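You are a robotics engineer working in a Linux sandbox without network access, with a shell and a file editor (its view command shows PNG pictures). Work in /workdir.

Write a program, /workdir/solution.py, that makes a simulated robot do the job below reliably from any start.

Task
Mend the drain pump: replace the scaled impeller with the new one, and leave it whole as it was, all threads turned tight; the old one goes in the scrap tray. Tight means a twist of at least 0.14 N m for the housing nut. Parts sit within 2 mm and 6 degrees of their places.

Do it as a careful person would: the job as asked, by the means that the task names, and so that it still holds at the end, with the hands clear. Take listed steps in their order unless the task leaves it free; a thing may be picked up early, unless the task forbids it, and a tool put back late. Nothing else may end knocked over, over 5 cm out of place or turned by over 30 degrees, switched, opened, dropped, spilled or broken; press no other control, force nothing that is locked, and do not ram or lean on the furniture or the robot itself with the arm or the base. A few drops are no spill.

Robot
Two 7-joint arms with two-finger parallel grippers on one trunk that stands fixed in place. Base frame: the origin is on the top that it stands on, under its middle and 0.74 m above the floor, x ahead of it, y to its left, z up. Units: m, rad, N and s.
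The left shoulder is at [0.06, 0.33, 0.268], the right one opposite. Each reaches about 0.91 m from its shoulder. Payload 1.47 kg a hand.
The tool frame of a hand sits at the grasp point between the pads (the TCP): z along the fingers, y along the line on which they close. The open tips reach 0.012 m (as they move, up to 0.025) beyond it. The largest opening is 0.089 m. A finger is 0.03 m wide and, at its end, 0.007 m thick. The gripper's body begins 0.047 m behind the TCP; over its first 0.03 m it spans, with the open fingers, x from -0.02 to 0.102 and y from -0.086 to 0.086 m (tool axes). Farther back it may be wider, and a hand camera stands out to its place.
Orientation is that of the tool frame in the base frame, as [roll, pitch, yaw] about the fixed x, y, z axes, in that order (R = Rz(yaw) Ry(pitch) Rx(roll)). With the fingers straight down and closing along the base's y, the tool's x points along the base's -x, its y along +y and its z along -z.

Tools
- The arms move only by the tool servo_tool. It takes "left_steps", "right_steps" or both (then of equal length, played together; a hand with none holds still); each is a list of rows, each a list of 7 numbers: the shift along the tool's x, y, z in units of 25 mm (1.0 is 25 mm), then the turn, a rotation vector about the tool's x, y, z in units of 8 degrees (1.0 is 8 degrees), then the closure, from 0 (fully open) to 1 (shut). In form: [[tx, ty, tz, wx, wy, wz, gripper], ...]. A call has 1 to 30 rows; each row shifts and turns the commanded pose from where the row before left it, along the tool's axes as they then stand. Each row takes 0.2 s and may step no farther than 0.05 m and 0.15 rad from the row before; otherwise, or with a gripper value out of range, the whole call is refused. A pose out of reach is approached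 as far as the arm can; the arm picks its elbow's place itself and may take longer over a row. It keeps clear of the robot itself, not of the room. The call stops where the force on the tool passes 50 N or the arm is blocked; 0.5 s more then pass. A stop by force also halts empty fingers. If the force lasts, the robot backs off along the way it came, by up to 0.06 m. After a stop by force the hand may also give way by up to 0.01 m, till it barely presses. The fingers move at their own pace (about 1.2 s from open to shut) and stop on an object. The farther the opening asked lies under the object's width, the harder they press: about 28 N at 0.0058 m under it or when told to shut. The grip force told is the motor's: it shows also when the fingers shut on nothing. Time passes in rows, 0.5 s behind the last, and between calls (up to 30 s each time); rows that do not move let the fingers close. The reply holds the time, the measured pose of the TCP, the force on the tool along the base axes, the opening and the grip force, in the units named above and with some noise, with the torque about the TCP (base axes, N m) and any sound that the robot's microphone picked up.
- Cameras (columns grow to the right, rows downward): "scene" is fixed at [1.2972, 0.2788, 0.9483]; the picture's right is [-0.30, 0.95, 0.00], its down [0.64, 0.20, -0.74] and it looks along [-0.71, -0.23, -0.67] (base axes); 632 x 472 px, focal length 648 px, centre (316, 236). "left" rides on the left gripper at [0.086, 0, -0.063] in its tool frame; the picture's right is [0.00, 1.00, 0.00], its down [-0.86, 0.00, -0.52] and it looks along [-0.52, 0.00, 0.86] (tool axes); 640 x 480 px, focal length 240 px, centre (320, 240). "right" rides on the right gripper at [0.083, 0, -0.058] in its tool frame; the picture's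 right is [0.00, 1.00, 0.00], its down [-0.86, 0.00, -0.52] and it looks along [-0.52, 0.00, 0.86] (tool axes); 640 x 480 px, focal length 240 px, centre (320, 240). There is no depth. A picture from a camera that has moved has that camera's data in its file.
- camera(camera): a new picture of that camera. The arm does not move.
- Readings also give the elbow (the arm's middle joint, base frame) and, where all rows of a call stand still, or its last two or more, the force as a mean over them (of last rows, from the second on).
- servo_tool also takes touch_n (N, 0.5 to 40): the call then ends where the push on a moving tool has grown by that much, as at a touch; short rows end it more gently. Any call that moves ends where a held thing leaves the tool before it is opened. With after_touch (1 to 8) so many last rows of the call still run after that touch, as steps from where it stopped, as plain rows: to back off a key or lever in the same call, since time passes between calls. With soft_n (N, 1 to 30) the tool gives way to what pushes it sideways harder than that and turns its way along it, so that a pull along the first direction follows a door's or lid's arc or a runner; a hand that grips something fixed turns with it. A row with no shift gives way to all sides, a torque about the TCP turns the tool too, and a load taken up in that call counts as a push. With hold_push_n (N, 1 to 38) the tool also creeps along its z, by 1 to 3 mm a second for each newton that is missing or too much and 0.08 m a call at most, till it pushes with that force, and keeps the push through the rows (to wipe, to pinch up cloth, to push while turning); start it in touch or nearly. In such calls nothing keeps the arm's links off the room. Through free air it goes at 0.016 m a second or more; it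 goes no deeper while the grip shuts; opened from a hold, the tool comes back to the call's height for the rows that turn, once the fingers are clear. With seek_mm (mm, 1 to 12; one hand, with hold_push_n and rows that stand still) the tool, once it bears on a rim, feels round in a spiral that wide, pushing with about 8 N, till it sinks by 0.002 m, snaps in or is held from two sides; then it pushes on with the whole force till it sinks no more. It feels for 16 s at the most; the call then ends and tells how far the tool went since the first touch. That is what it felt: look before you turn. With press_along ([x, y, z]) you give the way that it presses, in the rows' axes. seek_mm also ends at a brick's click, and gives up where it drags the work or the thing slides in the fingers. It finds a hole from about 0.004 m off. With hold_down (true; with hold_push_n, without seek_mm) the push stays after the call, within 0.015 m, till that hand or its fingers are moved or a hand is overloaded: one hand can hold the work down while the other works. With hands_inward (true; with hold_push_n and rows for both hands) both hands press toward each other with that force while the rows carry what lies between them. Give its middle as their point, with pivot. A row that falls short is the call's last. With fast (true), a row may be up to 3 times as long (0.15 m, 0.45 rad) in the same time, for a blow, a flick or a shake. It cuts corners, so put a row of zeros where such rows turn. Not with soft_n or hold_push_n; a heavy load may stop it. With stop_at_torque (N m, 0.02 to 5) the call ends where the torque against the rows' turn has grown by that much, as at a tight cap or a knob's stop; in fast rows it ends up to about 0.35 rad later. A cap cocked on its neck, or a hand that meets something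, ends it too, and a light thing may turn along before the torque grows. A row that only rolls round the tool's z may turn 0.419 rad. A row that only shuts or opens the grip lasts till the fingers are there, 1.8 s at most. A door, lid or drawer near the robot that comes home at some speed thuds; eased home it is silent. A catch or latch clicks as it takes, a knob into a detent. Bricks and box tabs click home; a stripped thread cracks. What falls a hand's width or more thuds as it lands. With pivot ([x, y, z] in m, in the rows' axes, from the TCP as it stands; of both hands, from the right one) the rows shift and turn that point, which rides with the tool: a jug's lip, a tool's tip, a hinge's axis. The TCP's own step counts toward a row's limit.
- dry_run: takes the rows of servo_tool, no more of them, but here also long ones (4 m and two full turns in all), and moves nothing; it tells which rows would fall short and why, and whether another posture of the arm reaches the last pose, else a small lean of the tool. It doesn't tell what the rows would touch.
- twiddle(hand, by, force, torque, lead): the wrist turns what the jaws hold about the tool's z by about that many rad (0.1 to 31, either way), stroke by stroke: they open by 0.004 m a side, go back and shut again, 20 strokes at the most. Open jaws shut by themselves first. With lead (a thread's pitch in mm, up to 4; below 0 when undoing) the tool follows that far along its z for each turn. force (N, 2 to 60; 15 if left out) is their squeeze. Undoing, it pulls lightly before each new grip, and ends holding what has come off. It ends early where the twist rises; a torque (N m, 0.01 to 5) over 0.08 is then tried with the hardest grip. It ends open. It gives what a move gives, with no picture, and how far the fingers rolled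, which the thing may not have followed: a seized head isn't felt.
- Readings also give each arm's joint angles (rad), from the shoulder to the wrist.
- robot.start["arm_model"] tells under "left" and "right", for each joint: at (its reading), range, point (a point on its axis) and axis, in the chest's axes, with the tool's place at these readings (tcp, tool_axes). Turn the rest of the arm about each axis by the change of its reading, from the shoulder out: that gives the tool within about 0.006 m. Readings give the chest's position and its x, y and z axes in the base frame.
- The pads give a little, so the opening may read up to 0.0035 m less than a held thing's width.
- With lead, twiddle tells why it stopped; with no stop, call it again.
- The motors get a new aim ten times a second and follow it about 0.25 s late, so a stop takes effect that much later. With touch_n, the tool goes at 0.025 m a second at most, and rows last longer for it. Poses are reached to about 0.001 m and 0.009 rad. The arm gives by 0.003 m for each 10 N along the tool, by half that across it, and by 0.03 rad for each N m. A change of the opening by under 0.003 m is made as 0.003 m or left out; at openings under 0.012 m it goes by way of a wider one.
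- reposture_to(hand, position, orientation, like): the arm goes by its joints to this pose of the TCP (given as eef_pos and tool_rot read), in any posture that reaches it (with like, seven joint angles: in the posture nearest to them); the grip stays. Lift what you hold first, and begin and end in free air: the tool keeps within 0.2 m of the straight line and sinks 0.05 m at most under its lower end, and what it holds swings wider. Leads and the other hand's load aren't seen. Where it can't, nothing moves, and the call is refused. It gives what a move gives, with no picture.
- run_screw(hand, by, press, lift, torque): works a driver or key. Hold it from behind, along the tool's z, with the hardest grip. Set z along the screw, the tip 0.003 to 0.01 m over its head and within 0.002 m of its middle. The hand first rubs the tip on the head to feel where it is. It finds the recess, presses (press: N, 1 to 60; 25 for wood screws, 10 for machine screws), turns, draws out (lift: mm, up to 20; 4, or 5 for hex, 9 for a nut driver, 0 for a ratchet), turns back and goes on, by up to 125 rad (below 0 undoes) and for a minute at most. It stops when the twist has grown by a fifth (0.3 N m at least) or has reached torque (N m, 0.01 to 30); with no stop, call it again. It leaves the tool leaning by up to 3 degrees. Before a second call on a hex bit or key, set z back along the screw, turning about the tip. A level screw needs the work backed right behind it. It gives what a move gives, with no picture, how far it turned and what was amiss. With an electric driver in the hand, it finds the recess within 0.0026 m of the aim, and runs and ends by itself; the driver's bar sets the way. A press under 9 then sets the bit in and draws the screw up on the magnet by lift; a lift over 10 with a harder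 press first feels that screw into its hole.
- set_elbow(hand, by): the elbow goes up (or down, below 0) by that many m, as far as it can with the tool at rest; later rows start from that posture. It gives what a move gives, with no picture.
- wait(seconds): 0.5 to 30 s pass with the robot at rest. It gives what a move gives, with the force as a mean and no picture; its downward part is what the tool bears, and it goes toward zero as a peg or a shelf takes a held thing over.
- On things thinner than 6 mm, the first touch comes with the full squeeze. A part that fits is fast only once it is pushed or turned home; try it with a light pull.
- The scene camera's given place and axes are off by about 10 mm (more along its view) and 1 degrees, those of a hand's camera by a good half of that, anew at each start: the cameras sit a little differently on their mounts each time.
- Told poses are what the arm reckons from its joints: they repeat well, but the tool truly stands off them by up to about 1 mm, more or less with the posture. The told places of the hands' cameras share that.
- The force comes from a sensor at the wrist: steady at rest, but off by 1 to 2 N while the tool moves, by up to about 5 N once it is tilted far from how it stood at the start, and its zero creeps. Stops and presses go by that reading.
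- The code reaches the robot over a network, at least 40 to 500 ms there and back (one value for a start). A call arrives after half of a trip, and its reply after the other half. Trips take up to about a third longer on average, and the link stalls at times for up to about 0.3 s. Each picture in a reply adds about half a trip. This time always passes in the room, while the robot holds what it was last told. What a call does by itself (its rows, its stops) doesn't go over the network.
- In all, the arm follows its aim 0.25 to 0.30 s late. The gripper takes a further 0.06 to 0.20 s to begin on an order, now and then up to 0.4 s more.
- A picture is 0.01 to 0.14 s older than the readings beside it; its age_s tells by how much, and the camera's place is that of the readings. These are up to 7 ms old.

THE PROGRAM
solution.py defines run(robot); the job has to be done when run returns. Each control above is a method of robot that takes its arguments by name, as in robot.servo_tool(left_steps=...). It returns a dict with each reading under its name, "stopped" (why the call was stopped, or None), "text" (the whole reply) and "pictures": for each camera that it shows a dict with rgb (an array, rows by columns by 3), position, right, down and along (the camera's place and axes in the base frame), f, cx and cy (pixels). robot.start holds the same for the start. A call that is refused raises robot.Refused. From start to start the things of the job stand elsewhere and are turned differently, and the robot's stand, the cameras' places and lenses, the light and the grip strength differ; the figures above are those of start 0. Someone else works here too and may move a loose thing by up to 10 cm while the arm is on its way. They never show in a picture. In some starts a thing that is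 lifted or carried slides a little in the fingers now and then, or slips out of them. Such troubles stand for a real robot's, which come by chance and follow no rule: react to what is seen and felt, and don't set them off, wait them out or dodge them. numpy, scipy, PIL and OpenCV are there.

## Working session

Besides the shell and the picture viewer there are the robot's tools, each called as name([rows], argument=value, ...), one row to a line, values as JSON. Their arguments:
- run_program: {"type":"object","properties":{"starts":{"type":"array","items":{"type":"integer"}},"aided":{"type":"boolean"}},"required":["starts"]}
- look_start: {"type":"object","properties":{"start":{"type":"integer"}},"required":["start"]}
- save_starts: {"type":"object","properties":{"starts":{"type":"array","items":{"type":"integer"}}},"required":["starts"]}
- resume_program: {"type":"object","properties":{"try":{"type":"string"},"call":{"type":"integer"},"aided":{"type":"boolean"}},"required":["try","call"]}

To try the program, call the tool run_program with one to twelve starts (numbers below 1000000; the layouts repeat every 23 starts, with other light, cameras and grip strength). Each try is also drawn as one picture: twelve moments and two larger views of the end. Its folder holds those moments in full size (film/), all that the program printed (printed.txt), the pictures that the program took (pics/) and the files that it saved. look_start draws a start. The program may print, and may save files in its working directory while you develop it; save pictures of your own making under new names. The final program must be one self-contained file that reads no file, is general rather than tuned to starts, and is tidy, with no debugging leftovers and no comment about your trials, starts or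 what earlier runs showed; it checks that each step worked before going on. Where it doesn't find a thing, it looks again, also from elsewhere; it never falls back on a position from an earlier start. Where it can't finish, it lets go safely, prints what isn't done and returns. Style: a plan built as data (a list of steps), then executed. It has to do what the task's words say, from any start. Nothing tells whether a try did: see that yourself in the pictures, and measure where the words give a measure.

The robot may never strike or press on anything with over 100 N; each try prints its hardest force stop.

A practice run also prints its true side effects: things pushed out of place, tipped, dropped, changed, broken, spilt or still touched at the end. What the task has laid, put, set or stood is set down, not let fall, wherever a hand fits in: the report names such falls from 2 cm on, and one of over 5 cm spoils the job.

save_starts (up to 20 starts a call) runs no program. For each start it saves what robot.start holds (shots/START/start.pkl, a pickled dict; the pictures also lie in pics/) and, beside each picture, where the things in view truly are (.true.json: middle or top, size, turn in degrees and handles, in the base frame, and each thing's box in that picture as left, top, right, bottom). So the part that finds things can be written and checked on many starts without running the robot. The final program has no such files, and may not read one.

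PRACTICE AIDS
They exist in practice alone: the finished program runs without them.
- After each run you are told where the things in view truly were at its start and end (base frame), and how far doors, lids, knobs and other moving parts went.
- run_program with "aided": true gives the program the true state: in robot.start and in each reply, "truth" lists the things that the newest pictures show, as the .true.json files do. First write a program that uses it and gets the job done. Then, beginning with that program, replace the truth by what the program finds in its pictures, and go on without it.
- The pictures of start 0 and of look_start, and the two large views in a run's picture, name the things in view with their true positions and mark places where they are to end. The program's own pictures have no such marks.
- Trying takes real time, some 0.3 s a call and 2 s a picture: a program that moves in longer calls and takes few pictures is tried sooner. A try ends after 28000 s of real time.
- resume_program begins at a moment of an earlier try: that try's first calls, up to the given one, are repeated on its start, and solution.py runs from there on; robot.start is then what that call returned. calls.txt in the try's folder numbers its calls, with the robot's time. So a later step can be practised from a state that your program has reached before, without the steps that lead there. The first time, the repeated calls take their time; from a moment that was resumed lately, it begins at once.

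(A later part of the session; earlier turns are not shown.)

```bash
cd /workdir; cat src/b_vision.py
```

```text
# ---------------------------------------------------------------------------- pictures

CELL = 0.004
GRID = np.stack(np.meshgrid(np.arange(-0.5, 1.0, CELL), np.arange(-1.0, 1.0, CELL), [0.0],
                            indexing="ij"), -1)[:, :, 0]
UNDER_ROBOT = np.mgrid[0:0.2:0.01, -0.45:0.45:0.01, 0:1].reshape(3, -1).T
LEAFLET_WIDTH, LEAFLET_DEPTH, LEAFLET_HEIGHT = 0.42, 0.193, 0.265
LEAFLET_LEAN = np.radians(30)
FINGER_ROW = 270              # the fingers show below this row of a hand's picture


def blur(image, sigma):
    return cv2.GaussianBlur(np.asarray(image, np.float32), (0, 0), sigma)


def disc(outer, inner=-1.0):
    size = int(np.ceil(outer))
    distance = np.hypot(*np.mgrid[-size:size + 1, -size:size + 1])
    return ((distance <= outer) & (distance > inner)).astype(np.float32)


def beside_jaws(shape):
    """The pixels of a hand's picture that show neither the wide open fingers nor the gripper's body."""
    rows, columns = np.indices(shape)
    below, out = rows - FINGER_ROW, np.abs(columns - shape[1] / 2)
    return (below < 0) | ((below < 155) & ((out < 65) | (out > 150 + 1.2 * below)))


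def ring_mean(image, outer, inner=-1.0, cell=CELL):
    """The mean of a top-down image over a disc or ring round each of its cells."""
    kernel = disc(outer / cell, inner / cell)
    return cv2.filter2D(np.asarray(image, np.float32), -1, kernel / kernel.sum(),
                        borderType=cv2.BORDER_CONSTANT)


def opened(mask, radius):
    kernel = disc(radius).astype(np.uint8)
    return cv2.morphologyEx(mask.astype(np.uint8), cv2.MORPH_OPEN, kernel) > 0


def distance_map(point, points=GRID):
    return np.hypot(points[..., 0] - point[0], points[..., 1] - point[1])


def peak(score, points=GRID):
    index = np.unravel_index(np.argmax(score), score.shape)
    return points[index].copy(), float(score[index])


def patch(centre, half, cell):
    """A level square of points round a centre."""
    steps = np.arange(-round(half / cell), round(half / cell) + 1) * cell
    return centre + np.stack(np.meshgrid(steps, steps, [0.0], indexing="ij"), -1)[:, :, 0]


class View:
    """A hand camera's picture, sorted by colour and tied to the base frame."""

    def __init__(self, picture, mount, tint=None, ground=UNDER_ROBOT):
        left, _, right = np.linalg.svd([picture[axis] for axis in ("right", "down", "along")])
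        self.told_axes = (left @ right).T
        self.told_eye = np.asarray(picture["position"], float)
        self.focal = picture["f"]
        self.middle = np.array([picture["cx"], picture["cy"]]) - 0.5
        self.mount, self.tint = mount, tint
        self.rgb = np.asarray(picture["rgb"], np.float32)
        self.sort_colours(ground)

    def sort_colours(self, ground):
        """Rate each pixel against the brown of the table, sampled at the ground points."""
        log = np.log(blur(self.rgb, 0.8) + 3)
        sharp = log[..., 0] - log[..., 1], log[..., 1] - log[..., 2], log[..., 1]
        red, yellow, light = (blur(channel, 1.5) for channel in sharp)
        warm = (red > 0.1) & (red < 0.55) & (yellow > 0.06) & (yellow < 0.65)
        scene = beside_jaws(warm.shape)
        warm &= (red > 0.5 * yellow) & (red < 2 * yellow) & scene
        bare = self.sample(opened(warm, 3), ground) > 0.99
        if bare.sum() > 30:
            usual = [np.median(self.sample(c, ground)[bare]) for c in (yellow - red, light)]
        else:
            usual = [np.median(c[warm]) if warm.any() else 0.0 for c in (yellow - red, light)]
        yellower, lighter = yellow - red - usual[0], light - usual[1]
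        self.brown = warm & (yellower > -0.2) & (yellower / 0.2 + np.maximum(lighter, -0.1) / 0.9 < 0.9)
        self.floor = (yellow > 0.2) & (red > 0) & ~self.brown & scene
        labels, _ = ndimage.label(opened(self.brown, 2))
        self.table = np.isin(labels, labels[opened(self.brown, 7)]) & (labels > 0)
        red, yellow, self.light = sharp[0], sharp[1], sharp[2] - usual[1]
        self.warmth = blur(red + yellow, 1.0)
        self.grey = ramp(red, 0.1, 0.03) * ramp(red, -0.3, -0.2) * ramp(yellow, 0.25, 0.15)
        self.pale = self.grey * ramp(self.light, 0.1, 0.5)
        self.red = ramp(red - yellow, 0.2, 0.4)
        self.brass = ramp(yellow - red, 0.1, 0.3) * ramp(self.light, 0.0, 0.4)
        self.yellow = ramp(yellow - red - usual[0], 0.1, 0.3) * ramp(yellow, 0.05, 0.2)

    def golden(self):
        glare = ramp(self.rgb[..., :2].min(-1), 225, 245) * ramp(self.rgb[..., 1] - self.rgb[..., 2], 4, 12)
        return np.maximum(self.yellow * ramp(self.light, -1.6, -1.0), blur(glare, 0.8))

    def plain(self):
        warmer = self.warmth + 0.06 * self.light - self.tint
        return self.grey * ramp(self.light, -0.6, -0.1) * ramp(warmer, -0.12, -0.06)

    def mottled(self):
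        corners = cv2.cornerMinEigenVal(np.exp(self.light).astype(np.float32), 3, 3)
        specks = blur(ramp(np.sqrt(np.abs(corners)), 0.04, 0.08), 2.5)
        return cv2.morphologyEx(ramp(specks, 0.55, 0.85), cv2.MORPH_CLOSE, disc(6).astype(np.uint8))

    @property
    def eye(self):
        return self.told_eye + self.told_axes @ self.mount[:3]

    @property
    def yaw(self):
        return azimuth(self.told_axes[:, 0]) + np.pi / 2

    def project(self, points, mount=None):
        """Pixels of points; mount is the camera's shift and turn from where it is told to be."""
        mount = self.mount if mount is None else mount
        axes = self.told_axes @ Rotation.from_rotvec(mount[3:]).as_matrix()
        rays = (points - self.told_eye - self.told_axes @ mount[:3]) @ axes
        return rays[..., :2] / np.maximum(rays[..., 2:], 1e-3) * self.focal + self.middle

    def sample(self, image, points):
        """The image's values where it shows the points; zero outside it."""
        pixels = np.clip(self.project(points), -9, 2000).astype(np.float32)
        values = cv2.remap(np.asarray(image, np.float32), np.atleast_2d(pixels[..., 0]),
                           np.atleast_2d(pixels[..., 1]), cv2.INTER_LINEAR)
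        return values.reshape(points.shape[:-1] + image.shape[2:])


# ---------------------------------------------------------------------------- finding things from afar

def map_table(views):
    """How many views show bare table at each cell of the grid."""
    votes = sum(view.sample(view.table, GRID) for view in views)
    against = sum(view.sample(view.floor, GRID) for view in views)
    labels, _ = ndimage.label(opened((votes > 0.5) & (blur(votes, 2) > blur(against, 2)), 3))
    support = np.bincount(labels.ravel(), weights=(votes * (labels > 0)).ravel())
    return votes * (labels == np.argmax(support)) * (labels > 0)


def on_table(table):
    """The cells within the table's outline, whatever stands on them."""
    outline = np.zeros(table.shape, np.uint8)
    cells = cv2.findNonZero((table > 0).astype(np.uint8))
    if cells is not None:
        cv2.fillConvexPoly(outline, cv2.convexHull(cells), 1)
    return outline > 0


def spot_pump(views, table):
    """The pump shows as three brass blobs on a circle. Gives its middle, a nut's bearing, a score."""
    blobs = 0
    for view in views:
        brass = view.sample(view.brass, GRID + 0.088 * UP)
        blobs = blobs + np.clip(ring_mean(brass, 0.009) - ring_mean(brass, 0.03, 0.02), 0, 1)
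    blobs = blur(blobs, 1.0)
    covered = on_table(table) & (ring_mean(table > 0, 0.04) < 0.3)
    best = None, 0.0, 0.0
    for bearing in np.radians(np.arange(0, 120, 4)):
        shifts = np.rint(STUD_CIRCLE / CELL * heading(bearing + np.radians([0, 120, 240]))).astype(int)
        threefold = np.prod([np.roll(blobs, -shift[:2], (0, 1)) for shift in shifts], 0)
        middle, score = peak(np.cbrt(threefold) * covered)
        if score > best[2]:
            best = middle, bearing, score
    return best


def tray_score(views):
    return sum(ramp(ring_mean(view.sample(view.red, GRID + 0.018 * UP), 0.06), 0.3, 1.0) for view in views)


def impeller_score(views):
    """The new impeller shows as a pale disc with table all round it."""
    level = GRID + 0.008 * UP
    return sum(ring_mean(view.sample(view.pale, level), 0.019)
               * ramp(ring_mean(view.sample(view.brown, level), 0.046, 0.034), 0.6, 0.9) for view in views)


def spot_leaflet(table, pump):
    """The middle and yaw of the leaflet's front edge, from the gap that it leaves in the table."""
    bare = blur(table > 0, 1.5)
    along = np.linspace(-1, 1, 20) * (LEAFLET_WIDTH / 2 - 0.015)
    ends = np.array([-1, 1]) * (LEAFLET_WIDTH / 2 + 0.015)
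    probes = [(u, v, -1 / 60) for u in along for v in (0.012, 0.06, 0.12)]
    probes += [(u, -0.012, 1 / 40) for u in along] + [(u, v, 1 / 12) for u in ends for v in (0.01, 0.03, 0.05)]
    u, v, weights = np.array(probes).T

    def score(poses):
        x, y, yaw = poses.T[..., None]
        cos, sin = np.cos(yaw), np.sin(yaw)
        cells = [(x + cos * u - sin * v - GRID[0, 0, 0]) / CELL, (y + sin * u + cos * v - GRID[0, 0, 1]) / CELL]
        faces_pump = (pump[1] - y) * cos - (pump[0] - x) * sin < -0.05
        return ndimage.map_coordinates(bare, cells, order=1) @ weights * faces_pump[:, 0]

    borders = GRID[::3, ::3][np.abs(bare[::3, ::3] - 0.5) < 0.4]
    poses = np.array([(x, y, yaw) for x, y, _ in borders for yaw in np.radians(np.arange(0, 360, 6))])
    poses = poses[np.argsort(-np.concatenate([score(some) for some in np.array_split(poses, 20)]))[:20]]
    for step in (0.008, 0.004, 0.002):
        poses = (poses[:, None] + np.mgrid[-2:3, -2:3, -2:3].reshape(3, -1).T * [step, step, 4 * step]).reshape(-1, 3)
        poses = poses[np.argsort(-score(poses))[:4]]
    return poses[0] if score(poses[:1])[0] > 0.6 else None


# ---------------------------------------------------------------------------- measuring from close by
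# Each locator gives the foot and the yaw of an upright thing within an area, or None.

FINE = 0.0004


@dataclass
class Area:
    """Where to look for a foot: within reach of a point and level with it, but not at taken places."""
    middle: np.ndarray
    reach: float
    taken: list = field(default_factory=list)
    yaw: float = None            # the thing's yaw, where that is roughly known

    def points(self, height, margin, cell=FINE):
        return patch(self.middle + height * UP, self.reach + margin, cell)

    def peak(self, score, points):
        allowed = distance_map(self.middle, points) < self.reach
        for place in self.taken:
            allowed &= distance_map(place, points) > 0.015
        return peak(score * allowed, points)


def fine_mean(image, outer, inner=-1.0):
    return ring_mean(image, outer, inner, FINE)


def rim_step(image, radius):
    """How much brighter a fine top-down image is just inside a circle than just outside it."""
    return fine_mean(image, radius, radius - 0.0016) - fine_mean(image, radius + 0.0016, radius)


def bore_middle(view, near, radius):
    """The middle of a dark bore in a bright level face."""
    for _ in range(3):
        points = patch(near, radius + 0.0025, FINE / 2)
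        out = distance_map(near, points) - radius
        value = view.sample(view.rgb[..., :2].mean(-1), points)
        face, bore = np.median(value[(out > 0.0012) & (out < 0.0022)]), value[out < -radius / 2].mean()
        weight = ramp((face - value) / max(face - bore, 1.0), 0.3, 0.7) * (out < 0.002)
        if weight.any():
            near = np.tensordot(weight, points, 2) / weight.sum()
    return near


def locate_nut(view, area):
    points = area.points(NUT.height, 0.012)
    light = view.sample(view.light, points)
    bore = fine_mean(light, 0.0085, 0.0045) - fine_mean(light, 0.0022)
    bright = ramp(fine_mean(ramp(light, 0.0, 0.3), 0.0085, 0.0045), 0.7, 0.95)
    brass = ramp(fine_mean(view.sample(view.brass, points), 0.011, 0.004), 0.0, 0.15)
    top, score = area.peak(bore * bright * (0.3 + 0.7 * brass), points)
    return (bore_middle(view, top, 0.0027) - NUT.height * UP, 0.0) if score > 0.12 else None


def locate_housing(view, area):
    points = area.points(0.005, 0.07)
    flange = fine_mean(view.sample(view.pale, points), 0.06, 0.04)
    middle, score = area.peak(rim_step(view.sample(view.light, points), 0.063) * ramp(flange, 0.2, 0.5), points)
    if score < 0.1:
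        return None
    yaws = np.radians(np.arange(0, 360, 0.5)) if area.yaw is None else area.yaw + np.radians(np.arange(-20, 20, 0.5))
    holes = middle + STUD_CIRCLE * heading(yaws[:, None] + STUD_ANGLES)
    around = holes[..., None, :] + 0.0065 * heading(np.arange(8) * np.pi / 4)
    face = np.sort(view.sample(view.light, around.reshape(len(yaws), -1, 3)).reshape(-1, 3, 8))[..., 1]
    darkness = np.clip(face - view.sample(view.light, holes), 0, 0.8)
    outlet = middle + 0.012 * UP + np.linspace(0.05, 0.074, 7)[:, None] * heading(yaws)[:, None]
    best = np.argmax(darkness.sum(1) + 0.3 * view.sample(view.pale, outlet).mean(1))
    seen = darkness[best] > 0.25
    if seen.sum() < 2:
        return None
    found = np.array([bore_middle(view, hole, 0.0035) for hole in holes[best, seen]])

    def misfit(guess):
        return (guess[:2] + STUD_CIRCLE * heading(guess[2] + STUD_ANGLES[seen])[:, :2] - found[:, :2]).ravel()

    fit = least_squares(misfit, np.r_[middle[:2], yaws[best]], x_scale=1e-3).x
    return at_height(fit, area.middle[2]), fit[2]


def locate_impeller(view, area):
    points = area.points(0.0015, 0.027)
    pale = view.sample(view.pale, points)
    rim = rim_step(view.sample(view.light, points), IMPELLER.radius) + rim_step(pale, IMPELLER.radius)
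    middle, score = area.peak(rim * ramp(fine_mean(pale, 0.023), 0.1, 0.4), points)
    if score < 0.2:
        return None
    pose = np.array([middle[0], middle[1], 0.0])
    for steps in (np.mgrid[0:1, 0:1, 0:60], np.mgrid[-8:9, -8:9, -4:5]):
        poses = pose + steps.reshape(3, -1).T * [0.0002, 0.0002, np.radians(1)]
        pose = poses[np.argmax(vane_score(view, poses, area.middle[2]))]
    return at_height(pose, area.middle[2]), pose[2]


def vane_score(view, poses, level):
    """How well the tops of the six vanes show as bright lines, for rows of x, y and yaw."""
    yaws = poses[:, 2:] + np.repeat(np.arange(6) * np.pi / 3, 8)
    middles = np.c_[poses[:, :2], np.full(len(poses), level + VANE_HEIGHT)]
    tops = middles[:, None] + np.tile(np.linspace(0.011, 0.023, 8), 6)[:, None] * heading(yaws)
    across = 0.002 * heading(yaws + np.pi / 2)
    left, top, right = (view.sample(view.light, tops + side * across) for side in (-1, 0, 1))
    return np.clip(top - np.maximum(left, right), -0.1, 0.2).mean(1)


def locate_scaled(view, area):
    """The scaled impeller shows as a mottled disc on an even ground."""
    points = area.points(0.008, 0.036)
    mottled = view.sample(ramp(np.abs(view.light - blur(view.light, 3)), 0.04, 0.15), points)
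    middle, score = area.peak(fine_mean(mottled, 0.024) - fine_mean(mottled, 0.035, 0.028), points)
    return (at_height(middle, area.middle[2]), 0.0) if score > 0.25 else None


def locate_tray(view, area):
    cell = 0.001
    points = area.points(0.02, 0.09, cell)
    labels, _ = ndimage.label(opened(view.sample(view.red, points) > 0.5, 2))
    sizes = np.bincount(labels.ravel())[1:] * cell ** 2
    if not (sizes > 0.005).any():
        return None
    middle, sides, angle = cv2.minAreaRect((points[labels == 1 + np.argmax(sizes)][:, :2] / cell).astype(np.float32))
    whole = np.abs(np.sort(sides)[::-1] * cell - TRAY_SIZE[:2]).max() < 0.018
    return (at_height(middle, 0.0) * cell, np.radians(angle + 90 * (sides[1] > sides[0]))) if whole else None


def housing_tint(views, middle):
    """How warm the grey of the housing's flange looks to a camera; the pump's plates look colder."""
    flange = at_height(middle, HOUSING.seat + 0.005) + 0.058 * heading(np.array(YAWS))
    return float(np.median([view.sample(view.warmth, flange) for view in views]))


def calibrate(views, middle, yaw, doubt):
    """Fit the camera's mount, and the pump's middle and outlet yaw, to the nuts in the views.

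    doubt is how far the given middle may be off. Gives the three, or None where they don't fit.
    """
    sightings = []
    for view in views:
        nuts = [locate_nut(view, Area(seat, 0.04)) for seat in nut_seats(middle, yaw)]
        sightings += [(view, index, view.project(nut[0] + NUT.height * UP)) for index, nut in enumerate(nuts) if nut]
    if len(sightings) < 8:
        return None

    def misfit(guess, turn):
        tops = np.roll(nut_seats(guess[6:8], guess[8]), turn, 0) + NUT.height * UP
        seen = [view.project(tops[index], guess[:6]) - pixel for view, index, pixel in sightings]
        return np.concatenate(seen + [guess[:3] * 20, guess[3:6] * 15, (guess[6:8] - middle[:2]) * 0.2 / doubt])

    fits = []
    for turn in range(3):
        start = np.r_[np.zeros(6), middle[:2], yaw + turn * 2 * np.pi / 3]
        fits.append(least_squares(misfit, start, args=(turn,), loss="soft_l1", f_scale=0.5, x_scale=1e-3))
    best = min(fits, key=lambda fit: fit.cost)
    if np.percentile(np.abs(best.fun[:2 * len(sightings)]), 75) > 1.0:
        return None
    return best.x[:6], at_height(best.x[6:8], 0.0), best.x[8]


# ---------------------------------------------------------------------------- parts that have gone astray

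def ray_gap(eyes, rays, foot, axis, drums):
    """By about how much rays pass a stack of drums; below zero where they hit it."""
    relative = eyes - foot
    start, rate = relative @ axis, rays @ axis + 1e-9
    ahead, square = (relative * rays).sum(-1), (relative ** 2).sum(-1)

    def off_axis(level):
        run = (level - start) / rate
        return np.sqrt(np.maximum(square + 2 * run * ahead + run ** 2 - level ** 2, 0))

    nearest, gaps = start + rate * (start * rate - ahead) / (1.0001 - rate ** 2), []
    for radius, bottom, top in drums:
        beyond = np.maximum(nearest - top, bottom - nearest)
        side = np.maximum(off_axis(nearest) - radius, beyond)
        gaps.append(np.where(beyond < 0, side, np.minimum(side, off_axis(np.clip(nearest, bottom, top)) - radius)))
    return np.min(gaps, 0)


def unhidden(view, points, part, others):
    """Which points a view shows clear of the fingers, of things in front and of things like the part."""
    pixels, rays = view.project(points), unit(points - view.eye)
    clear = ((pixels > 0) & (pixels < (2 * view.middle[0], FINGER_ROW))).all(-1)
    for thing in others:
        level = -np.inf if thing.colour is part.colour else points[..., 2].mean() - thing.foot[2]
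        drums = [(radius, bottom, min(top, view.eye[2])) for radius, bottom, top in thing.drums if top > level]
        if drums:
            clear &= ray_gap(view.eye, rays, thing.foot, thing.axis, drums) > 0.003
    return clear


def spot_part(views, part, others, area, bearing):
    """The likeliest place for a part's middle, and a score; bearing tells where a part can lie at all."""
    size, colours, best = max(0.7 * part.radius, 0.009), [part.colour(view) for view in views], (None, 0.0)
    for level in np.arange(0.012, 0.1, 0.016):
        points, score = area.points(level, 3 * size, size / 4), 0.0
        for view, colour in zip(views, colours):
            shown = view.sample(colour, points) * unhidden(view, points, part, others)
            score += ring_mean(shown, size, cell=size / 4) - ring_mean(shown, 2.8 * size, 2 * size, size / 4)
        best = max(best, area.peak(score * bearing(points) / len(views), points), key=lambda found: found[1])
    return best


class Sighting:
    """Where some views show a part's colour round a point, as a bundle of rays."""

    def __init__(self, views, part, near, others):
        self.kind, self.near = part.kind, near
        self.cell = (np.hypot(part.drums[0][0], part.kind.height / 2) + 0.017) / 24
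        across, down = np.mgrid[-24:25, -24:25][..., None] * self.cell
        bundles = []
        for view in views:
            sideways = unit(np.cross(near - view.eye, view.told_axes[:, 1]))
            points = near + across * sideways + down * unit(np.cross(near - view.eye, sideways))
            pixels_a_cell = self.cell * view.focal / np.linalg.norm(near - view.eye)
            shown = view.sample(blur(part.colour(view), max(0.3, pixels_a_cell / 2)), points)
            clear = unhidden(view, points, part, others)
            bundles.append((np.tile(view.eye, (clear.sum(), 1)), unit(points - view.eye)[clear], shown[clear]))
        self.eyes, self.rays, self.shown = (np.concatenate(column) for column in zip(*bundles))

    def outline(self, foot, axis, soft, every=1):
        """How much of the part's colour the rays would show with the part in a pose."""
        eyes, rays = self.eyes[::every], self.rays[::every]
        outline, rate = ramp(ray_gap(eyes, rays, foot, axis, self.kind.drums), soft, -soft), rays @ axis + 1e-9
        for radius, level in self.kind.bores:
            mouth = foot + level * axis - eyes
            off = np.linalg.norm(rays * (mouth @ axis / rate)[:, None] - mouth, axis=1)
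            outline *= 1 - ramp(off - radius, soft, -soft) * ramp(-rate if level else rate, 0.1, 0.4)
        return outline

    def match(self, foot, axis):
        """How well a pose of the part fits what is shown, from 0 to 1."""
        outline = self.outline(foot, axis, self.cell)
        shown = self.shown * (ray_gap(self.eyes, self.rays, foot, axis, self.kind.drums) < 0.008)
        return float(np.minimum(outline, shown).sum() / (np.maximum(outline, shown).sum() + 5))

    def pose(self):
        """The foot and the axis that fit best."""
        kind = self.kind

        def misfit(guess, soft, every):
            foot, axis = guess[:3] - kind.height / 2 * unit(guess[3:]), unit(guess[3:])
            return np.r_[self.outline(foot, axis, soft, every) - self.shown[::every],
                         3000 * min(0.0, lowest(foot, axis, kind.drums)), np.linalg.norm(guess[3:]) - 1]

        guesses = [np.r_[self.near, leaning(yaw, np.radians(rest))]
                   for rest in kind.rests for yaw in (YAWS[::4] if rest % 180 else YAWS[:1])]
        for soft, every in ((2.5 * self.cell, 2), (self.cell, 1)):
            fits = [least_squares(misfit, guess, args=(soft, every), x_scale=[0.01] * 3 + [0.5] * 3, max_nfev=15)
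                    for guess in guesses]
            guesses = [fit.x for fit in sorted(fits, key=lambda fit: fit.cost)[:3]]
        axis = unit(guesses[0][3:])
        return guesses[0][:3] - kind.height / 2 * axis, axis
```

```bash
cd /workdir; cat src/c_motion.py
```

```text
# ---------------------------------------------------------------------------- keeping clear

POLE = np.array([(-0.012 - 0.26 * (z - 0.1), 0.0, z, 0.028) for z in np.arange(0.12, 0.9, 0.025)]
                + [(x, 0.0, 0.112, 0.03) for x in np.arange(-0.07, 0.04, 0.021)])
POLE_FOOT = Thing("pole", np.zeros(3), ((0.052, 0.0, 0.09),))
ARM_BASE = ((0.068, 0.0, 0.3),)
ARM_MARGIN = 0.035            # the robot keeps its arms this far apart
FINGERTIP = 0.025             # beyond the TCP, with the jaws nearly shut
FINGER_WIDTH = 0.03
WIDEST = 0.0888
UNKNOWN_HEIGHT = 0.29         # what may stand on the table before it has been surveyed


def ball_gap(centres, balls):
    return (np.linalg.norm(centres[..., None, :] - balls[:, :3], axis=-1) - balls[:, 3]).min(-1)


def leaflet_gap(centres, leaflet):
    """Distance from the wedge that the leaflet and its stand fill, less a margin."""
    x, y, yaw = leaflet
    relative = centres - (x, y, 0.0)
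    along, behind, z = relative @ heading(yaw), relative @ heading(yaw + np.pi / 2), relative[..., 2]
    slope = LEAFLET_DEPTH / LEAFLET_HEIGHT - np.tan(LEAFLET_LEAN)
    profile = np.max([z * np.sin(LEAFLET_LEAN) - behind * np.cos(LEAFLET_LEAN),
                      (behind - LEAFLET_DEPTH + slope * z) / np.hypot(1, slope), z - LEAFLET_HEIGHT], 0)
    beside = np.abs(along) - LEAFLET_WIDTH / 2
    return np.where((profile > 0) & (beside > 0), np.hypot(profile, beside), np.maximum(profile, beside)) - 0.015


def hand_balls(opening, hold):
    """Balls (x, y, z, radius; tool frame) that cover the wrist, the hand and the foot of what it holds."""
    jaw = max(opening, hold.width if hold else 0.0) / 2
    balls = [(0, 0, -0.21, 0.055), (0, 0, -0.16, 0.052), (0, 0, -0.1, 0.05), (0.072, 0, -0.078, 0.036)]
    for side in (-1, 1):
        balls += [(0, side * (0.03 + 0.46 * jaw), -0.085, 0.036), (0, side * (jaw + 0.016), -0.035, 0.022),
                  (0, side * (jaw + 0.006), -0.006, 0.017),
                  (0.008, side * (jaw + 0.003), 0.017, 0.008), (-0.008, side * (jaw + 0.003), 0.017, 0.008)]
    if hold:
        size, plane = NUT.radius, np.linalg.svd([hold.axis])[2][1:]
        radius = max(hold.part.drums[0][0], size)
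        rim = (radius - size) * heading(np.arange(16) * np.pi / 8)[:, :2] @ plane
        outlet = (hold.part.radius - size) * heading(-hold.yaw)
        balls += [(*centre, size) for centre in hold.foot + (size - 0.002) * hold.axis + np.vstack([rim, outlet])]
    return np.array(balls, float)


class Room:
    """What is known to stand round the arms."""

    def __init__(self):
        self.arms = []
        self.table = None
        self.leaflet = None
        self.pump = None         # one drum round the whole of it
        self.pump_body = []
        self.tray = None
        self.parts = []
        self.strays = []         # things that were only felt

    def other(self, arm):
        return self.arms[1 - self.arms.index(arm)]

    def things(self, but=(), closely=False):
        """What stands on the table, with the pump as a whole or, closely, piece by piece."""
        places = ("table", "fallen", "tray", "pump") if closely else ("table", "fallen")
        things = (closely and self.pump_body or [self.pump]) + [self.tray] + self.strays
        things += [part for part in self.parts if part.place in places]
        return [thing for thing in things if thing is not None and thing not in but]

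    def fit_pump(self):
        """Make the drum round the pump as tall as what is on it."""
        tops = [part.foot[2] + part.kind.height for part in self.parts if part.place == "pump"]
        self.pump.drums = ((PUMP_RADIUS, 0.0, max([0.086] + tops) + 0.002),)

    def clearance(self, points, things):
        """How far points are from the pole, the leaflet and the given things."""
        gaps = [ball_gap(points, POLE)] + [thing.gap(points) for thing in [POLE_FOOT, *things]]
        if self.leaflet is not None:
            gaps.append(leaflet_gap(points, self.leaflet))
        return np.min(gaps, 0)

    def gaps(self, arm, joints, opening, things, other_parked=True):
        """For each set of joint angles, the least gap between the arm and the things or the robot."""
        centres, radii = arm.balls(joints, opening)
        other = self.other(arm)
        other_centres, other_radii = other.balls((other.parking if other_parked else other.joints)[None], WIDEST)
        gaps = self.clearance(centres, [other.base] + things)
        gaps = np.minimum(gaps, ball_gap(centres, np.c_[other_centres[0], other_radii + ARM_MARGIN]))
        hand, bulky = slice(arm.LINK_BALLS, None), radii > 0.02
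        gaps[:, hand] = np.minimum(gaps[:, hand], arm.base.gap(centres[:, hand]))
        gaps[:, bulky] = np.minimum(gaps[:, bulky], centres[:, bulky, 2])
        if self.table is None:
            gaps[:, hand] = np.minimum(gaps[:, hand], centres[:, hand, 2] - UNKNOWN_HEIGHT)
        return (gaps - radii).min(1)

    def in_sight(self, point, eyes, things):
        """Which of the eyes have nothing between them and a point."""
        return self.clearance(point + np.linspace(0.05, 1, 40)[:, None, None] * (eyes - point), things).min(0) > 0

    def inland(self):
        """How far each cell of the grid lies from the table's edge."""
        return ndimage.distance_transform_edt(on_table(self.table > 1.5)) * CELL

    def floor_under(self, point):
        return TRAY_FLOOR if replace(self.tray, hollow=False).gap(at_height(point, 0.0)) < 0 else 0.0


# ---------------------------------------------------------------------------- the arms

SWIVELS = (0.0, -0.5, 0.5, -1.0)      # settings of the third joint, which swings the elbow aside
TRAVEL_HEIGHTS = np.arange(0.10, 0.43, 0.02)
DETOURS = np.vstack([size * heading(np.arange(8) * np.pi / 4) for size in (0.06, 0.14)])
PARKINGS = ((1.95, -0.95), (-2.2, -0.95))    # first joint and bearing of the hand
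ROLL_ROW = 0.41
WIDEST_ROLL = 2.4
LEAN = 0.25                           # of the upper arm, outwards, while the hand is raised


class Link:
    """The robot, with its latest readings."""

    def __init__(self, robot):
        self.robot = robot
        self.readings = robot.start

    def call(self, tool, **arguments):
        try:
            reply = getattr(self.robot, tool)(**arguments)
        except self.robot.Refused as refusal:
            raise Refusal(f"{tool} was refused: {refusal}") from None
        if "left_eef_pos" in reply:
            self.readings = reply
        return reply


class Arm:
    """One arm: its readings, its kinematics and its moves."""
    LINK_BALLS = 10

    def __init__(self, name, link, room):
        self.name, self.link, self.room = name, link, room
        start = link.robot.start
        model, chest = start["arm_model"][name], np.array(start["chest position"])
        self.zero = np.array(model["at"])
        self.limits = np.array(model["range"]).T
        self.pivots = np.array(model["point"]) + chest
        self.hinges = np.array(model["axis"]) / np.linalg.norm(model["axis"], axis=1, keepdims=True)
        self.zero_pose = np.array(model["tcp"]) + chest, np.array(model["tool_axes"]).T
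        self.side = np.sign(self.hinges[0, 2])
        self.base = Thing(name + " base", at_height(self.pivots[0], 0.0), ARM_BASE)
        self.mount = np.zeros(6)
        self.tint = None         # known once the camera is calibrated
        self.opening = WIDEST
        self.hold = None
        self.aim = self.point, self.axes
        self.parking = self.raised(*PARKINGS[0]).joints
        self.parked = False
        self.tried = []          # joint angles that the present step has gone for
        self.arrival = None      # the point in free air where its latest way across ended

    def reading(self, key):
        return np.array(self.link.readings[f"{self.name}_{key}"], float)

    @property
    def point(self):
        return self.reading("eef_pos")

    @property
    def axes(self):
        return Rotation.from_euler("xyz", self.reading("tool_rot")).as_matrix()

    @property
    def joints(self):
        return self.reading("joint angles")

    @property
    def width(self):
        return float(self.reading("gripper_width"))

    @property
    def twist(self):
        return float(self.reading("torque")[2])

    def bearing(self, point):
        """A point's direction from the arm's base; it counts inwards from straight ahead."""
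        return self.side * float(azimuth(point - self.base.foot))

    # kinematics

    def forward(self, joints):
        """The joints' pivots and hinges and the tool's point and axes, for rows of joint angles."""
        turn, shift = np.tile(np.eye(3), (len(joints), 1, 1)), np.zeros((len(joints), 3))
        pivots, hinges = [], []
        for pivot, hinge, angle in zip(self.pivots, self.hinges, (joints - self.zero).T):
            pivots.append(turn @ pivot + shift)
            hinges.append(turn @ hinge)
            turn = turn @ Rotation.from_rotvec(angle[:, None] * hinge).as_matrix()
            shift = pivots[-1] - turn @ pivot
        return np.stack(pivots, 1), np.stack(hinges, 1), turn @ self.zero_pose[0] + shift, turn @ self.zero_pose[1]

    def inverse(self, points, axes, seeds, keep_swivel=False):
        """Joint angles near the seeds for tool poses, and which of the poses they reach."""
        joints, free = np.array(seeds, float), [joint for joint in range(7) if joint != 2 or not keep_swivel]
        for _ in range(25):
            pivots, hinges, tool, tool_axes = self.forward(joints)
            error = np.c_[points - tool, 0.3 * Rotation.from_matrix(axes @ tool_axes.swapaxes(1, 2)).as_rotvec()]
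            if np.abs(error).max() < 1e-4:
                break
            rates = np.concatenate([np.cross(hinges, tool[:, None] - pivots), 0.3 * hinges], 2)[:, free]
            damped = rates @ rates.swapaxes(1, 2) + 1e-4 * np.eye(len(free))
            step = np.linalg.solve(damped, rates @ error[..., None])[..., 0]
            joints[:, free] += step / np.maximum(1, np.abs(step).max(1, keepdims=True) / 0.4)
        joints[:, 6] = wrap(joints[:, 6])
        inside = ((joints > self.limits[0] + 0.02) & (joints < self.limits[1] - 0.02)).all(1)
        return joints, inside & (np.abs(error).max(1) < 1e-3) & (joints[:, 3] > 0.6)

    def follow(self, points, axes):
        """The joint angles that the arm passes on its way through tool poses; None if the wrist runs out of room."""
        joints = [self.joints[None]]
        for point, pose in zip(points, axes):
            reached, good = self.inverse(point[None], pose[None], joints[-1])
            if not good[0] or reached[0, 5] < 0.25 or abs(reached[0, 6]) > 2.9:
                return None
            joints.append(reached)
        return np.vstack(joints[1:])

    def seeds(self, points, axes, swivel):
        bearing = azimuth(points - self.base.foot)
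        seeds = np.tile([0.0, 0.0, swivel, 2.0, 0.0, 1.2, 0.0], (len(points), 1))
        seeds[:, 0] = self.side * bearing - 0.8 * swivel
        seeds[:, 6] = self.side * wrap(bearing - yaw_of(axes))
        return seeds

    def balls(self, joints, opening):
        """Centres and radii of balls that cover the links, and then the hand."""
        pivots, hinges, tool, axes = self.forward(joints)
        shoulder, elbow, wrist = pivots[:, 1], pivots[:, 3], pivots[:, 5]
        links = [shoulder + 0.085 * self.side * hinges[:, 1], elbow - 0.06 * self.side * hinges[:, 3]]
        links += [shoulder + share * (elbow - shoulder) for share in (0.35, 0.7, 1.0)]
        links += [wrist - back * hinges[:, 4] * self.side for back in (0.34, 0.27, 0.2, 0.13, 0.065)]
        hand = hand_balls(opening, self.hold)
        centres = [np.stack(links + [wrist], 1), tool[:, None] + hand[:, :3] @ axes.swapaxes(1, 2)]
        return np.concatenate(centres, 1), np.r_[[0.052] * (self.LINK_BALLS + 1), hand[:, 3]]

    def postures(self, poses, opening, things, backs=(0.03, 0.06, 0.1), least=0.004):
        """The postures, best first, that take one of the poses (point, axes, cost) and can back out of it."""
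        if not poses:
            return []
        points, axes, cost = (np.array(column * len(SWIVELS)) for column in zip(*poses))
        seeds = np.vstack([self.seeds(points[:len(poses)], axes[:len(poses)], swivel) for swivel in SWIVELS])
        joints, good = self.inverse(points, axes, seeds, keep_swivel=True)
        good &= (np.abs(joints[:, 6]) < 2.8) & (joints[:, 3] > 1.05) & (joints[:, 3] < 3.05) & (joints[:, 5] > 0.3)
        gaps = np.where(good, self.room.gaps(self, joints, opening, things), -1.0)
        for back in backs:
            left = gaps > least
            if left.any():
                behind, good = self.inverse(points[left] - back * axes[left, :, 2], axes[left], joints[left])
                gaps[left] = np.minimum(gaps[left], np.where(good, self.room.gaps(self, behind, opening, things), -1.0))
        change = np.abs(joints - self.joints)
        cost = cost + 3 * ramp(gaps, 0.03, 0.0) + 3 * ramp(gaps, 0.004, -0.004) + 0.6 * np.abs(joints[:, 2])
        cost += 0.1 * joints[:, 6] ** 2 + (0.5 * (change[:, 2] + change[:, 6]) if self.hold else 0.1 * change[:, 6])
        for tried in self.tried:
            cost += np.abs(joints - tried).max(1) < 0.3
        return [Posture(points[i], axes[i], joints[i]) for i in np.argsort(cost) if gaps[i] > least]

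    def turning_room(self, point):
        """The upright posture at a nut that leaves most room to roll, and how far it may each way."""
        rolls = np.arange(-2.7, 2.71, 0.1)
        best, best_worth, things = (None, 0.0), 0.0, self.room.things(but=[self.room.pump])
        for swivel in SWIVELS:
            points = point + np.array([0.0, 0.035, 0.07])[:, None] * UP
            axes = np.tile(pointing_down(self.side * self.bearing(point)), (3, 1, 1))
            joints, good = self.inverse(points, axes, self.seeds(points, axes, swivel), keep_swivel=True)
            rolled = np.repeat(joints[:, None], len(rolls), 1)
            rolled[..., 6] = rolls
            gaps = self.room.gaps(self, rolled.reshape(-1, 7), NUT.opening, things).reshape(3, -1).min(0)
            spare = ndimage.distance_transform_edt(np.r_[0, gaps > 0.002, 0])[1:-1] * 0.1 - 0.1
            worth = (np.minimum(spare, WIDEST_ROLL) - 0.02 * np.abs(rolls) - 0.2 * abs(swivel)) * good.all()
            middle = np.argmax(worth)
            if worth[middle] > best_worth:
                yaw = yaw_of(self.forward(rolled[0, [middle]])[3][0])
                best = Posture(point, pointing_down(yaw), rolled[0, middle]), float(min(spare[middle], WIDEST_ROLL))
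                best_worth = worth[middle]
        return best

    # moves

    def row(self, shift=(0, 0, 0), turn=(0, 0, 0)):
        closure = 1 - self.opening / WIDEST
        return [float(value) for value in (*np.divide(shift, 0.025), *np.degrees(turn) / 8, closure)]

    def rows_through(self, points, axes):
        """Rows that take the aim through a series of tool poses."""
        froms = np.vstack([[self.aim[0]], points[:-1]]), np.vstack([[self.aim[1]], axes[:-1]])
        return [self.row((point - last) @ stand, Rotation.from_matrix(stand.T @ pose).as_rotvec())
                for point, pose, last, stand in zip(points, axes, *froms)]

    def line(self, point, axes=None, pace=0.03):
        """Rows that take the tool straight to a point, by at most pace each, while it turns to the axes."""
        here, now = self.aim
        turn = np.zeros(3) if axes is None else Rotation.from_matrix(now.T @ axes).as_rotvec()
        count = int(max(np.linalg.norm(point - here) / pace, np.linalg.norm(turn) / 0.14)) + 1
        shares = np.arange(1, count + 1)[:, None] / count
        return self.rows_through(here + shares * (point - here), now @ Rotation.from_rotvec(shares * turn).as_matrix())

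    def roll(self, angle, pace=ROLL_ROW):
        """Rows that turn the downward tool about itself; angles above zero undo a nut."""
        count = int(abs(angle) / pace) + 1
        return [self.row(turn=(0, 0, -angle / count))] * count

    def jaws(self, opening):
        self.opening = opening
        return [self.row()]

    def still(self):
        """Rows in which the arm catches up with its aim."""
        return [self.row()] * 2

    def play(self, rows, **guards):
        """Run rows. True where a guard ended them; any other stop is trouble."""
        for first in range(0, len(rows), 30):
            point, axes = self.aim
            for row in np.array(rows[first:first + 30]):
                point = point + axes @ row[:3] * 0.025
                axes = axes @ Rotation.from_rotvec(np.radians(row[3:6]) * 8).as_matrix()
            stop = self.send("servo_tool", (point, axes), **{self.name + "_steps": rows[first:first + 30]}, **guards)
            if stop and (not guards or "blocked" in stop):
                raise Trouble(f"the {self.name} arm was {stop}")
            if stop:
                return True
        return False

    def send(self, tool, aim, **arguments):
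        """Call a tool that moves the arm to a new aim; gives why it was stopped, if it was."""
        stop = self.link.call(tool, **arguments)["stopped"]
        lost = stop or "hold_push_n" in arguments or np.linalg.norm(aim[0] - self.point) > 0.004
        self.aim, self.parked = (self.point, self.axes) if lost else aim, False
        if self.hold and (self.width < self.hold.width / 2 or "left the tool" in (stop or "")):
            part = self.hold.part
            part.foot, part.yaw, part.place = at_height(self.point, 0.0), yaw_of(self.axes) + self.hold.yaw, "lost"
            self.hold = None
            raise Trouble(f"the {part.name} slipped out of the fingers")
        return stop

    def release(self):
        self.hold = None
        self.play(self.jaws(min(WIDEST, max(self.opening, self.width + 0.012))))

    def move(self, point, axes=None, pace=0.03, **guards):
        """Go straight to a pose. True where a guard ended the move."""
        for _ in range(2):
            if self.play(self.line(point, axes, pace) + [self.row()], **guards):
                return True
            if np.linalg.norm(point - self.point) < 0.003:
                return False
            self.aim = self.point, self.axes
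        raise Trouble(f"the {self.name} arm falls short")

    def shift(self, shift, pace=0.03, **guards):
        return self.move(self.aim[0] + shift, pace=pace, **guards)

    def back(self, distance, **guards):
        return self.shift(-distance * self.aim[1][:, 2], **guards)

    def way_is_clear(self, stops):
        """True if a way keeps its distance; it may begin closer than that, if it gets no closer."""
        path = np.vstack([np.linspace(a, b, 16) for a, b in zip(stops, stops[1:])])
        gaps = self.room.gaps(self, path, self.opening, self.room.things(), other_parked=False)
        clear = gaps > max(0.001, min(0.012, gaps[0] - 0.002, gaps[-1] - 0.002))
        leaving = np.cumprod(~clear & (gaps > gaps[0] - 0.002)) > 0
        heights = self.forward(path)[2][:, 2]
        return (clear | leaving).all() and heights.min() > min(heights[0], heights[-1], 0.15) - 0.03

    def swing(self, goal):
        """Go to joint angles, in arcs that are short enough to stay near their chords."""
        if np.abs(goal - self.joints).max() < 0.01:
            return
        count = int(np.abs(goal - self.joints)[:4].max() / 1.3) + 1
        for joints in np.linspace(self.joints, goal, count + 1)[1:]:
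            steps = int(np.abs(joints - self.joints).sum() / 0.07) + 1
            _, _, points, axes = self.forward(np.linspace(self.joints, joints, steps + 1)[1:])
            angles = Rotation.from_matrix(axes[-1]).as_euler("xyz")
            try:
                stop = self.send("reposture_to", (points[-1], axes[-1]), hand=self.name, position=points[-1].tolist(),
                                 orientation=angles.tolist(), like=joints.tolist())
            except Refusal:
                stop = self.play(self.rows_through(points, axes) + [self.row()])
            if stop:
                raise Trouble(f"the {self.name} arm was {stop}")

    def column(self, point, axes, seed):
        """The heights that the tool reaches from a point straight up, each with its joint angles."""
        heights = np.r_[point[2], TRAVEL_HEIGHTS[TRAVEL_HEIGHTS > point[2] + 0.003]]
        joints, good = self.inverse(np.array([at_height(point, height) for height in heights]),
                                    np.tile(axes, (len(heights), 1, 1)), np.tile(seed, (len(heights), 1)))
        gaps = self.room.gaps(self, joints, self.opening, self.room.things(closely=True))
        count = max(1, int(np.cumprod(good & (gaps > min(gaps[0], 0.0) - 0.003)).sum()))
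        return list(zip(heights[:count], joints[:count]))

    def routes(self, point, goal):
        """Ways to a point over a posture, the plainest first: a height to rise to and joint angles to pass."""
        here, legs = self.point, []
        columns = self.column(here, self.axes, self.joints), self.column(point, goal.axes, goal.joints)
        for level in sorted({max(height, TRAVEL_HEIGHTS[0]) for column in columns for height, _ in column}):
            (height, first), (_, last) = ([column[0], *(stop for stop in column if stop[0] <= level)][-1]
                                          for column in columns)
            legs.append((height, first, last))
            yield height, [first, last]
        for height, first, last in legs:
            yield height, [first, self.raised(first[0], self.bearing(here), first[6]).joints,
                           self.raised(last[0], self.bearing(point), last[6]).joints, last]
        for height, first, last in legs[1::2]:
            _, _, middle, axes = self.forward((first + last)[None] / 2)
            vias, good = self.inverse(middle + DETOURS, np.repeat(axes, len(DETOURS), 0),
                                      np.tile((first + last) / 2, (len(DETOURS), 1)))
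            for via in vias[good]:
                for roll in (via[6], first[6], last[6]):
                    yield height, [first, np.r_[via[:6], roll], last]

    def travel(self, goals, back=0.0):
        """Rise, swing over and come down to some way before the first posture that has a clear way; gives it."""
        for goal in goals[:5]:
            point = goal.backed(back)
            self.tried.append(goal.joints)
            for height, stops in self.routes(point, goal):
                if self.way_is_clear(stops):
                    self.arrival = None
                    if height > self.point[2] + 0.002:
                        self.move(at_height(self.aim[0], height))
                    for stop in stops[1:]:
                        self.swing(stop)
                    if np.linalg.norm(point - self.aim[0]) + np.abs(goal.axes - self.aim[1]).max() > 0.001:
                        self.move(point, goal.axes)
                    self.arrival = point
                    return goal
        raise NoWay(f"the {self.name} arm has no clear way")

    def skim(self, goal, back, bend):
        """Carry a part to some way before a posture, low over what lies between, if that is open.

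        The way is straight where bend is 0, and curves round the arm's base the more, the greater it is.
        """
        here, point, things = self.aim[0], goal.backed(back), self.room.things(closely=True)
        count = int(max((1 + bend / 2) * apart(here, point) / 0.01, np.abs(goal.joints - self.joints).sum() / 0.12)) + 2
        _, _, arc, axes = self.forward(np.linspace(self.joints, goal.joints, count))
        points = np.linspace(here, point, count) + bend * (arc - np.linspace(arc[0], arc[-1], count))
        balls, heights = hand_balls(self.opening, self.hold), np.arange(0.03, 0.22, 0.003)
        centres = (points * (1, 1, 0))[:, None] + balls[:, :3] @ axes.swapaxes(1, 2) + heights[:, None, None, None] * UP
        gaps = np.minimum(self.room.clearance(centres, things), centres[..., 2] - 0.018) - balls[:, 3]
        needed = ((gaps.min(2) < 0.009) * heights[:, None]).max(0) + 0.003
        spacing = np.linalg.norm(points[:, None, :2] - points[:, :2], axis=-1)
        points[:, 2] = (needed - 1.5 * np.maximum(spacing - 0.012, 0.0)).max(1)
        joints = self.follow(points, axes)
        if joints is None:
            return False
        steps = int(abs(goal.joints[2] - joints[-1, 2]) / 0.3 + 0.5) + 1
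        swivels, good = self.inverse(points[[-1] * steps], axes[[-1] * steps],
                                     np.linspace(joints[-1], goal.joints, steps), keep_swivel=True)
        if not good.all() or self.room.gaps(self, np.vstack([joints, swivels]), self.opening, things).min() < 0.004:
            return False
        self.tried.append(goal.joints)
        self.arrival = None
        self.play(self.line(points[0], axes[0]) + self.rows_through(points, axes)[1:] + [self.row()])
        for stop in swivels[1:]:
            self.swing(stop)
        self.move(point, goal.axes)
        self.arrival = point
        return True

    def back_out(self):
        """Where the hand has gone down among the things, bring it up again; open, unless it carries a part."""
        if self.arrival is not None and self.point[2] < self.arrival[2] - 0.003:
            if not self.hold:
                self.release()
            self.move(self.arrival, touch_n=15)

    def raised(self, shoulder, bearing, roll=0.0):
        """The posture with the forearm level and the hand high over the table, pointing down."""
        lean, swivel = -np.copysign(LEAN, shoulder), bearing - shoulder
        joints = np.array([[shoulder, lean, swivel, 1.57 - lean * np.cos(swivel), 0.0, 1.57, roll]])
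        for _ in range(5):
            _, hinges, point, axes = self.forward(joints)
            fingers = axes[0, :, 2]
            joints[0, 4:6] += np.linalg.lstsq(np.cross(hinges[0, 4:6], fingers).T, -UP - fingers, rcond=None)[0]
        return Posture(point[0], axes[0], joints[0])

    def park(self):
        """Stand aside, with the shoulder's bulge turned away from the middle of the table."""
        if self.parked:
            return
        for shoulder, bearing in PARKINGS:
            try:
                self.travel([self.raised(shoulder, bearing)])
            except NoWay:
                continue
            self.parking, self.parked = self.joints, True
            return
        raise NoWay(f"the {self.name} arm cannot stand aside")

    def look(self):
        picture = self.link.call("camera", camera=self.name)["pictures"][self.name]
        if self.room.table is None:
            return View(picture, self.mount)
        return View(picture, self.mount, self.tint, GRID[::4, ::4][self.room.table[::4, ::4] > 1.5])
```

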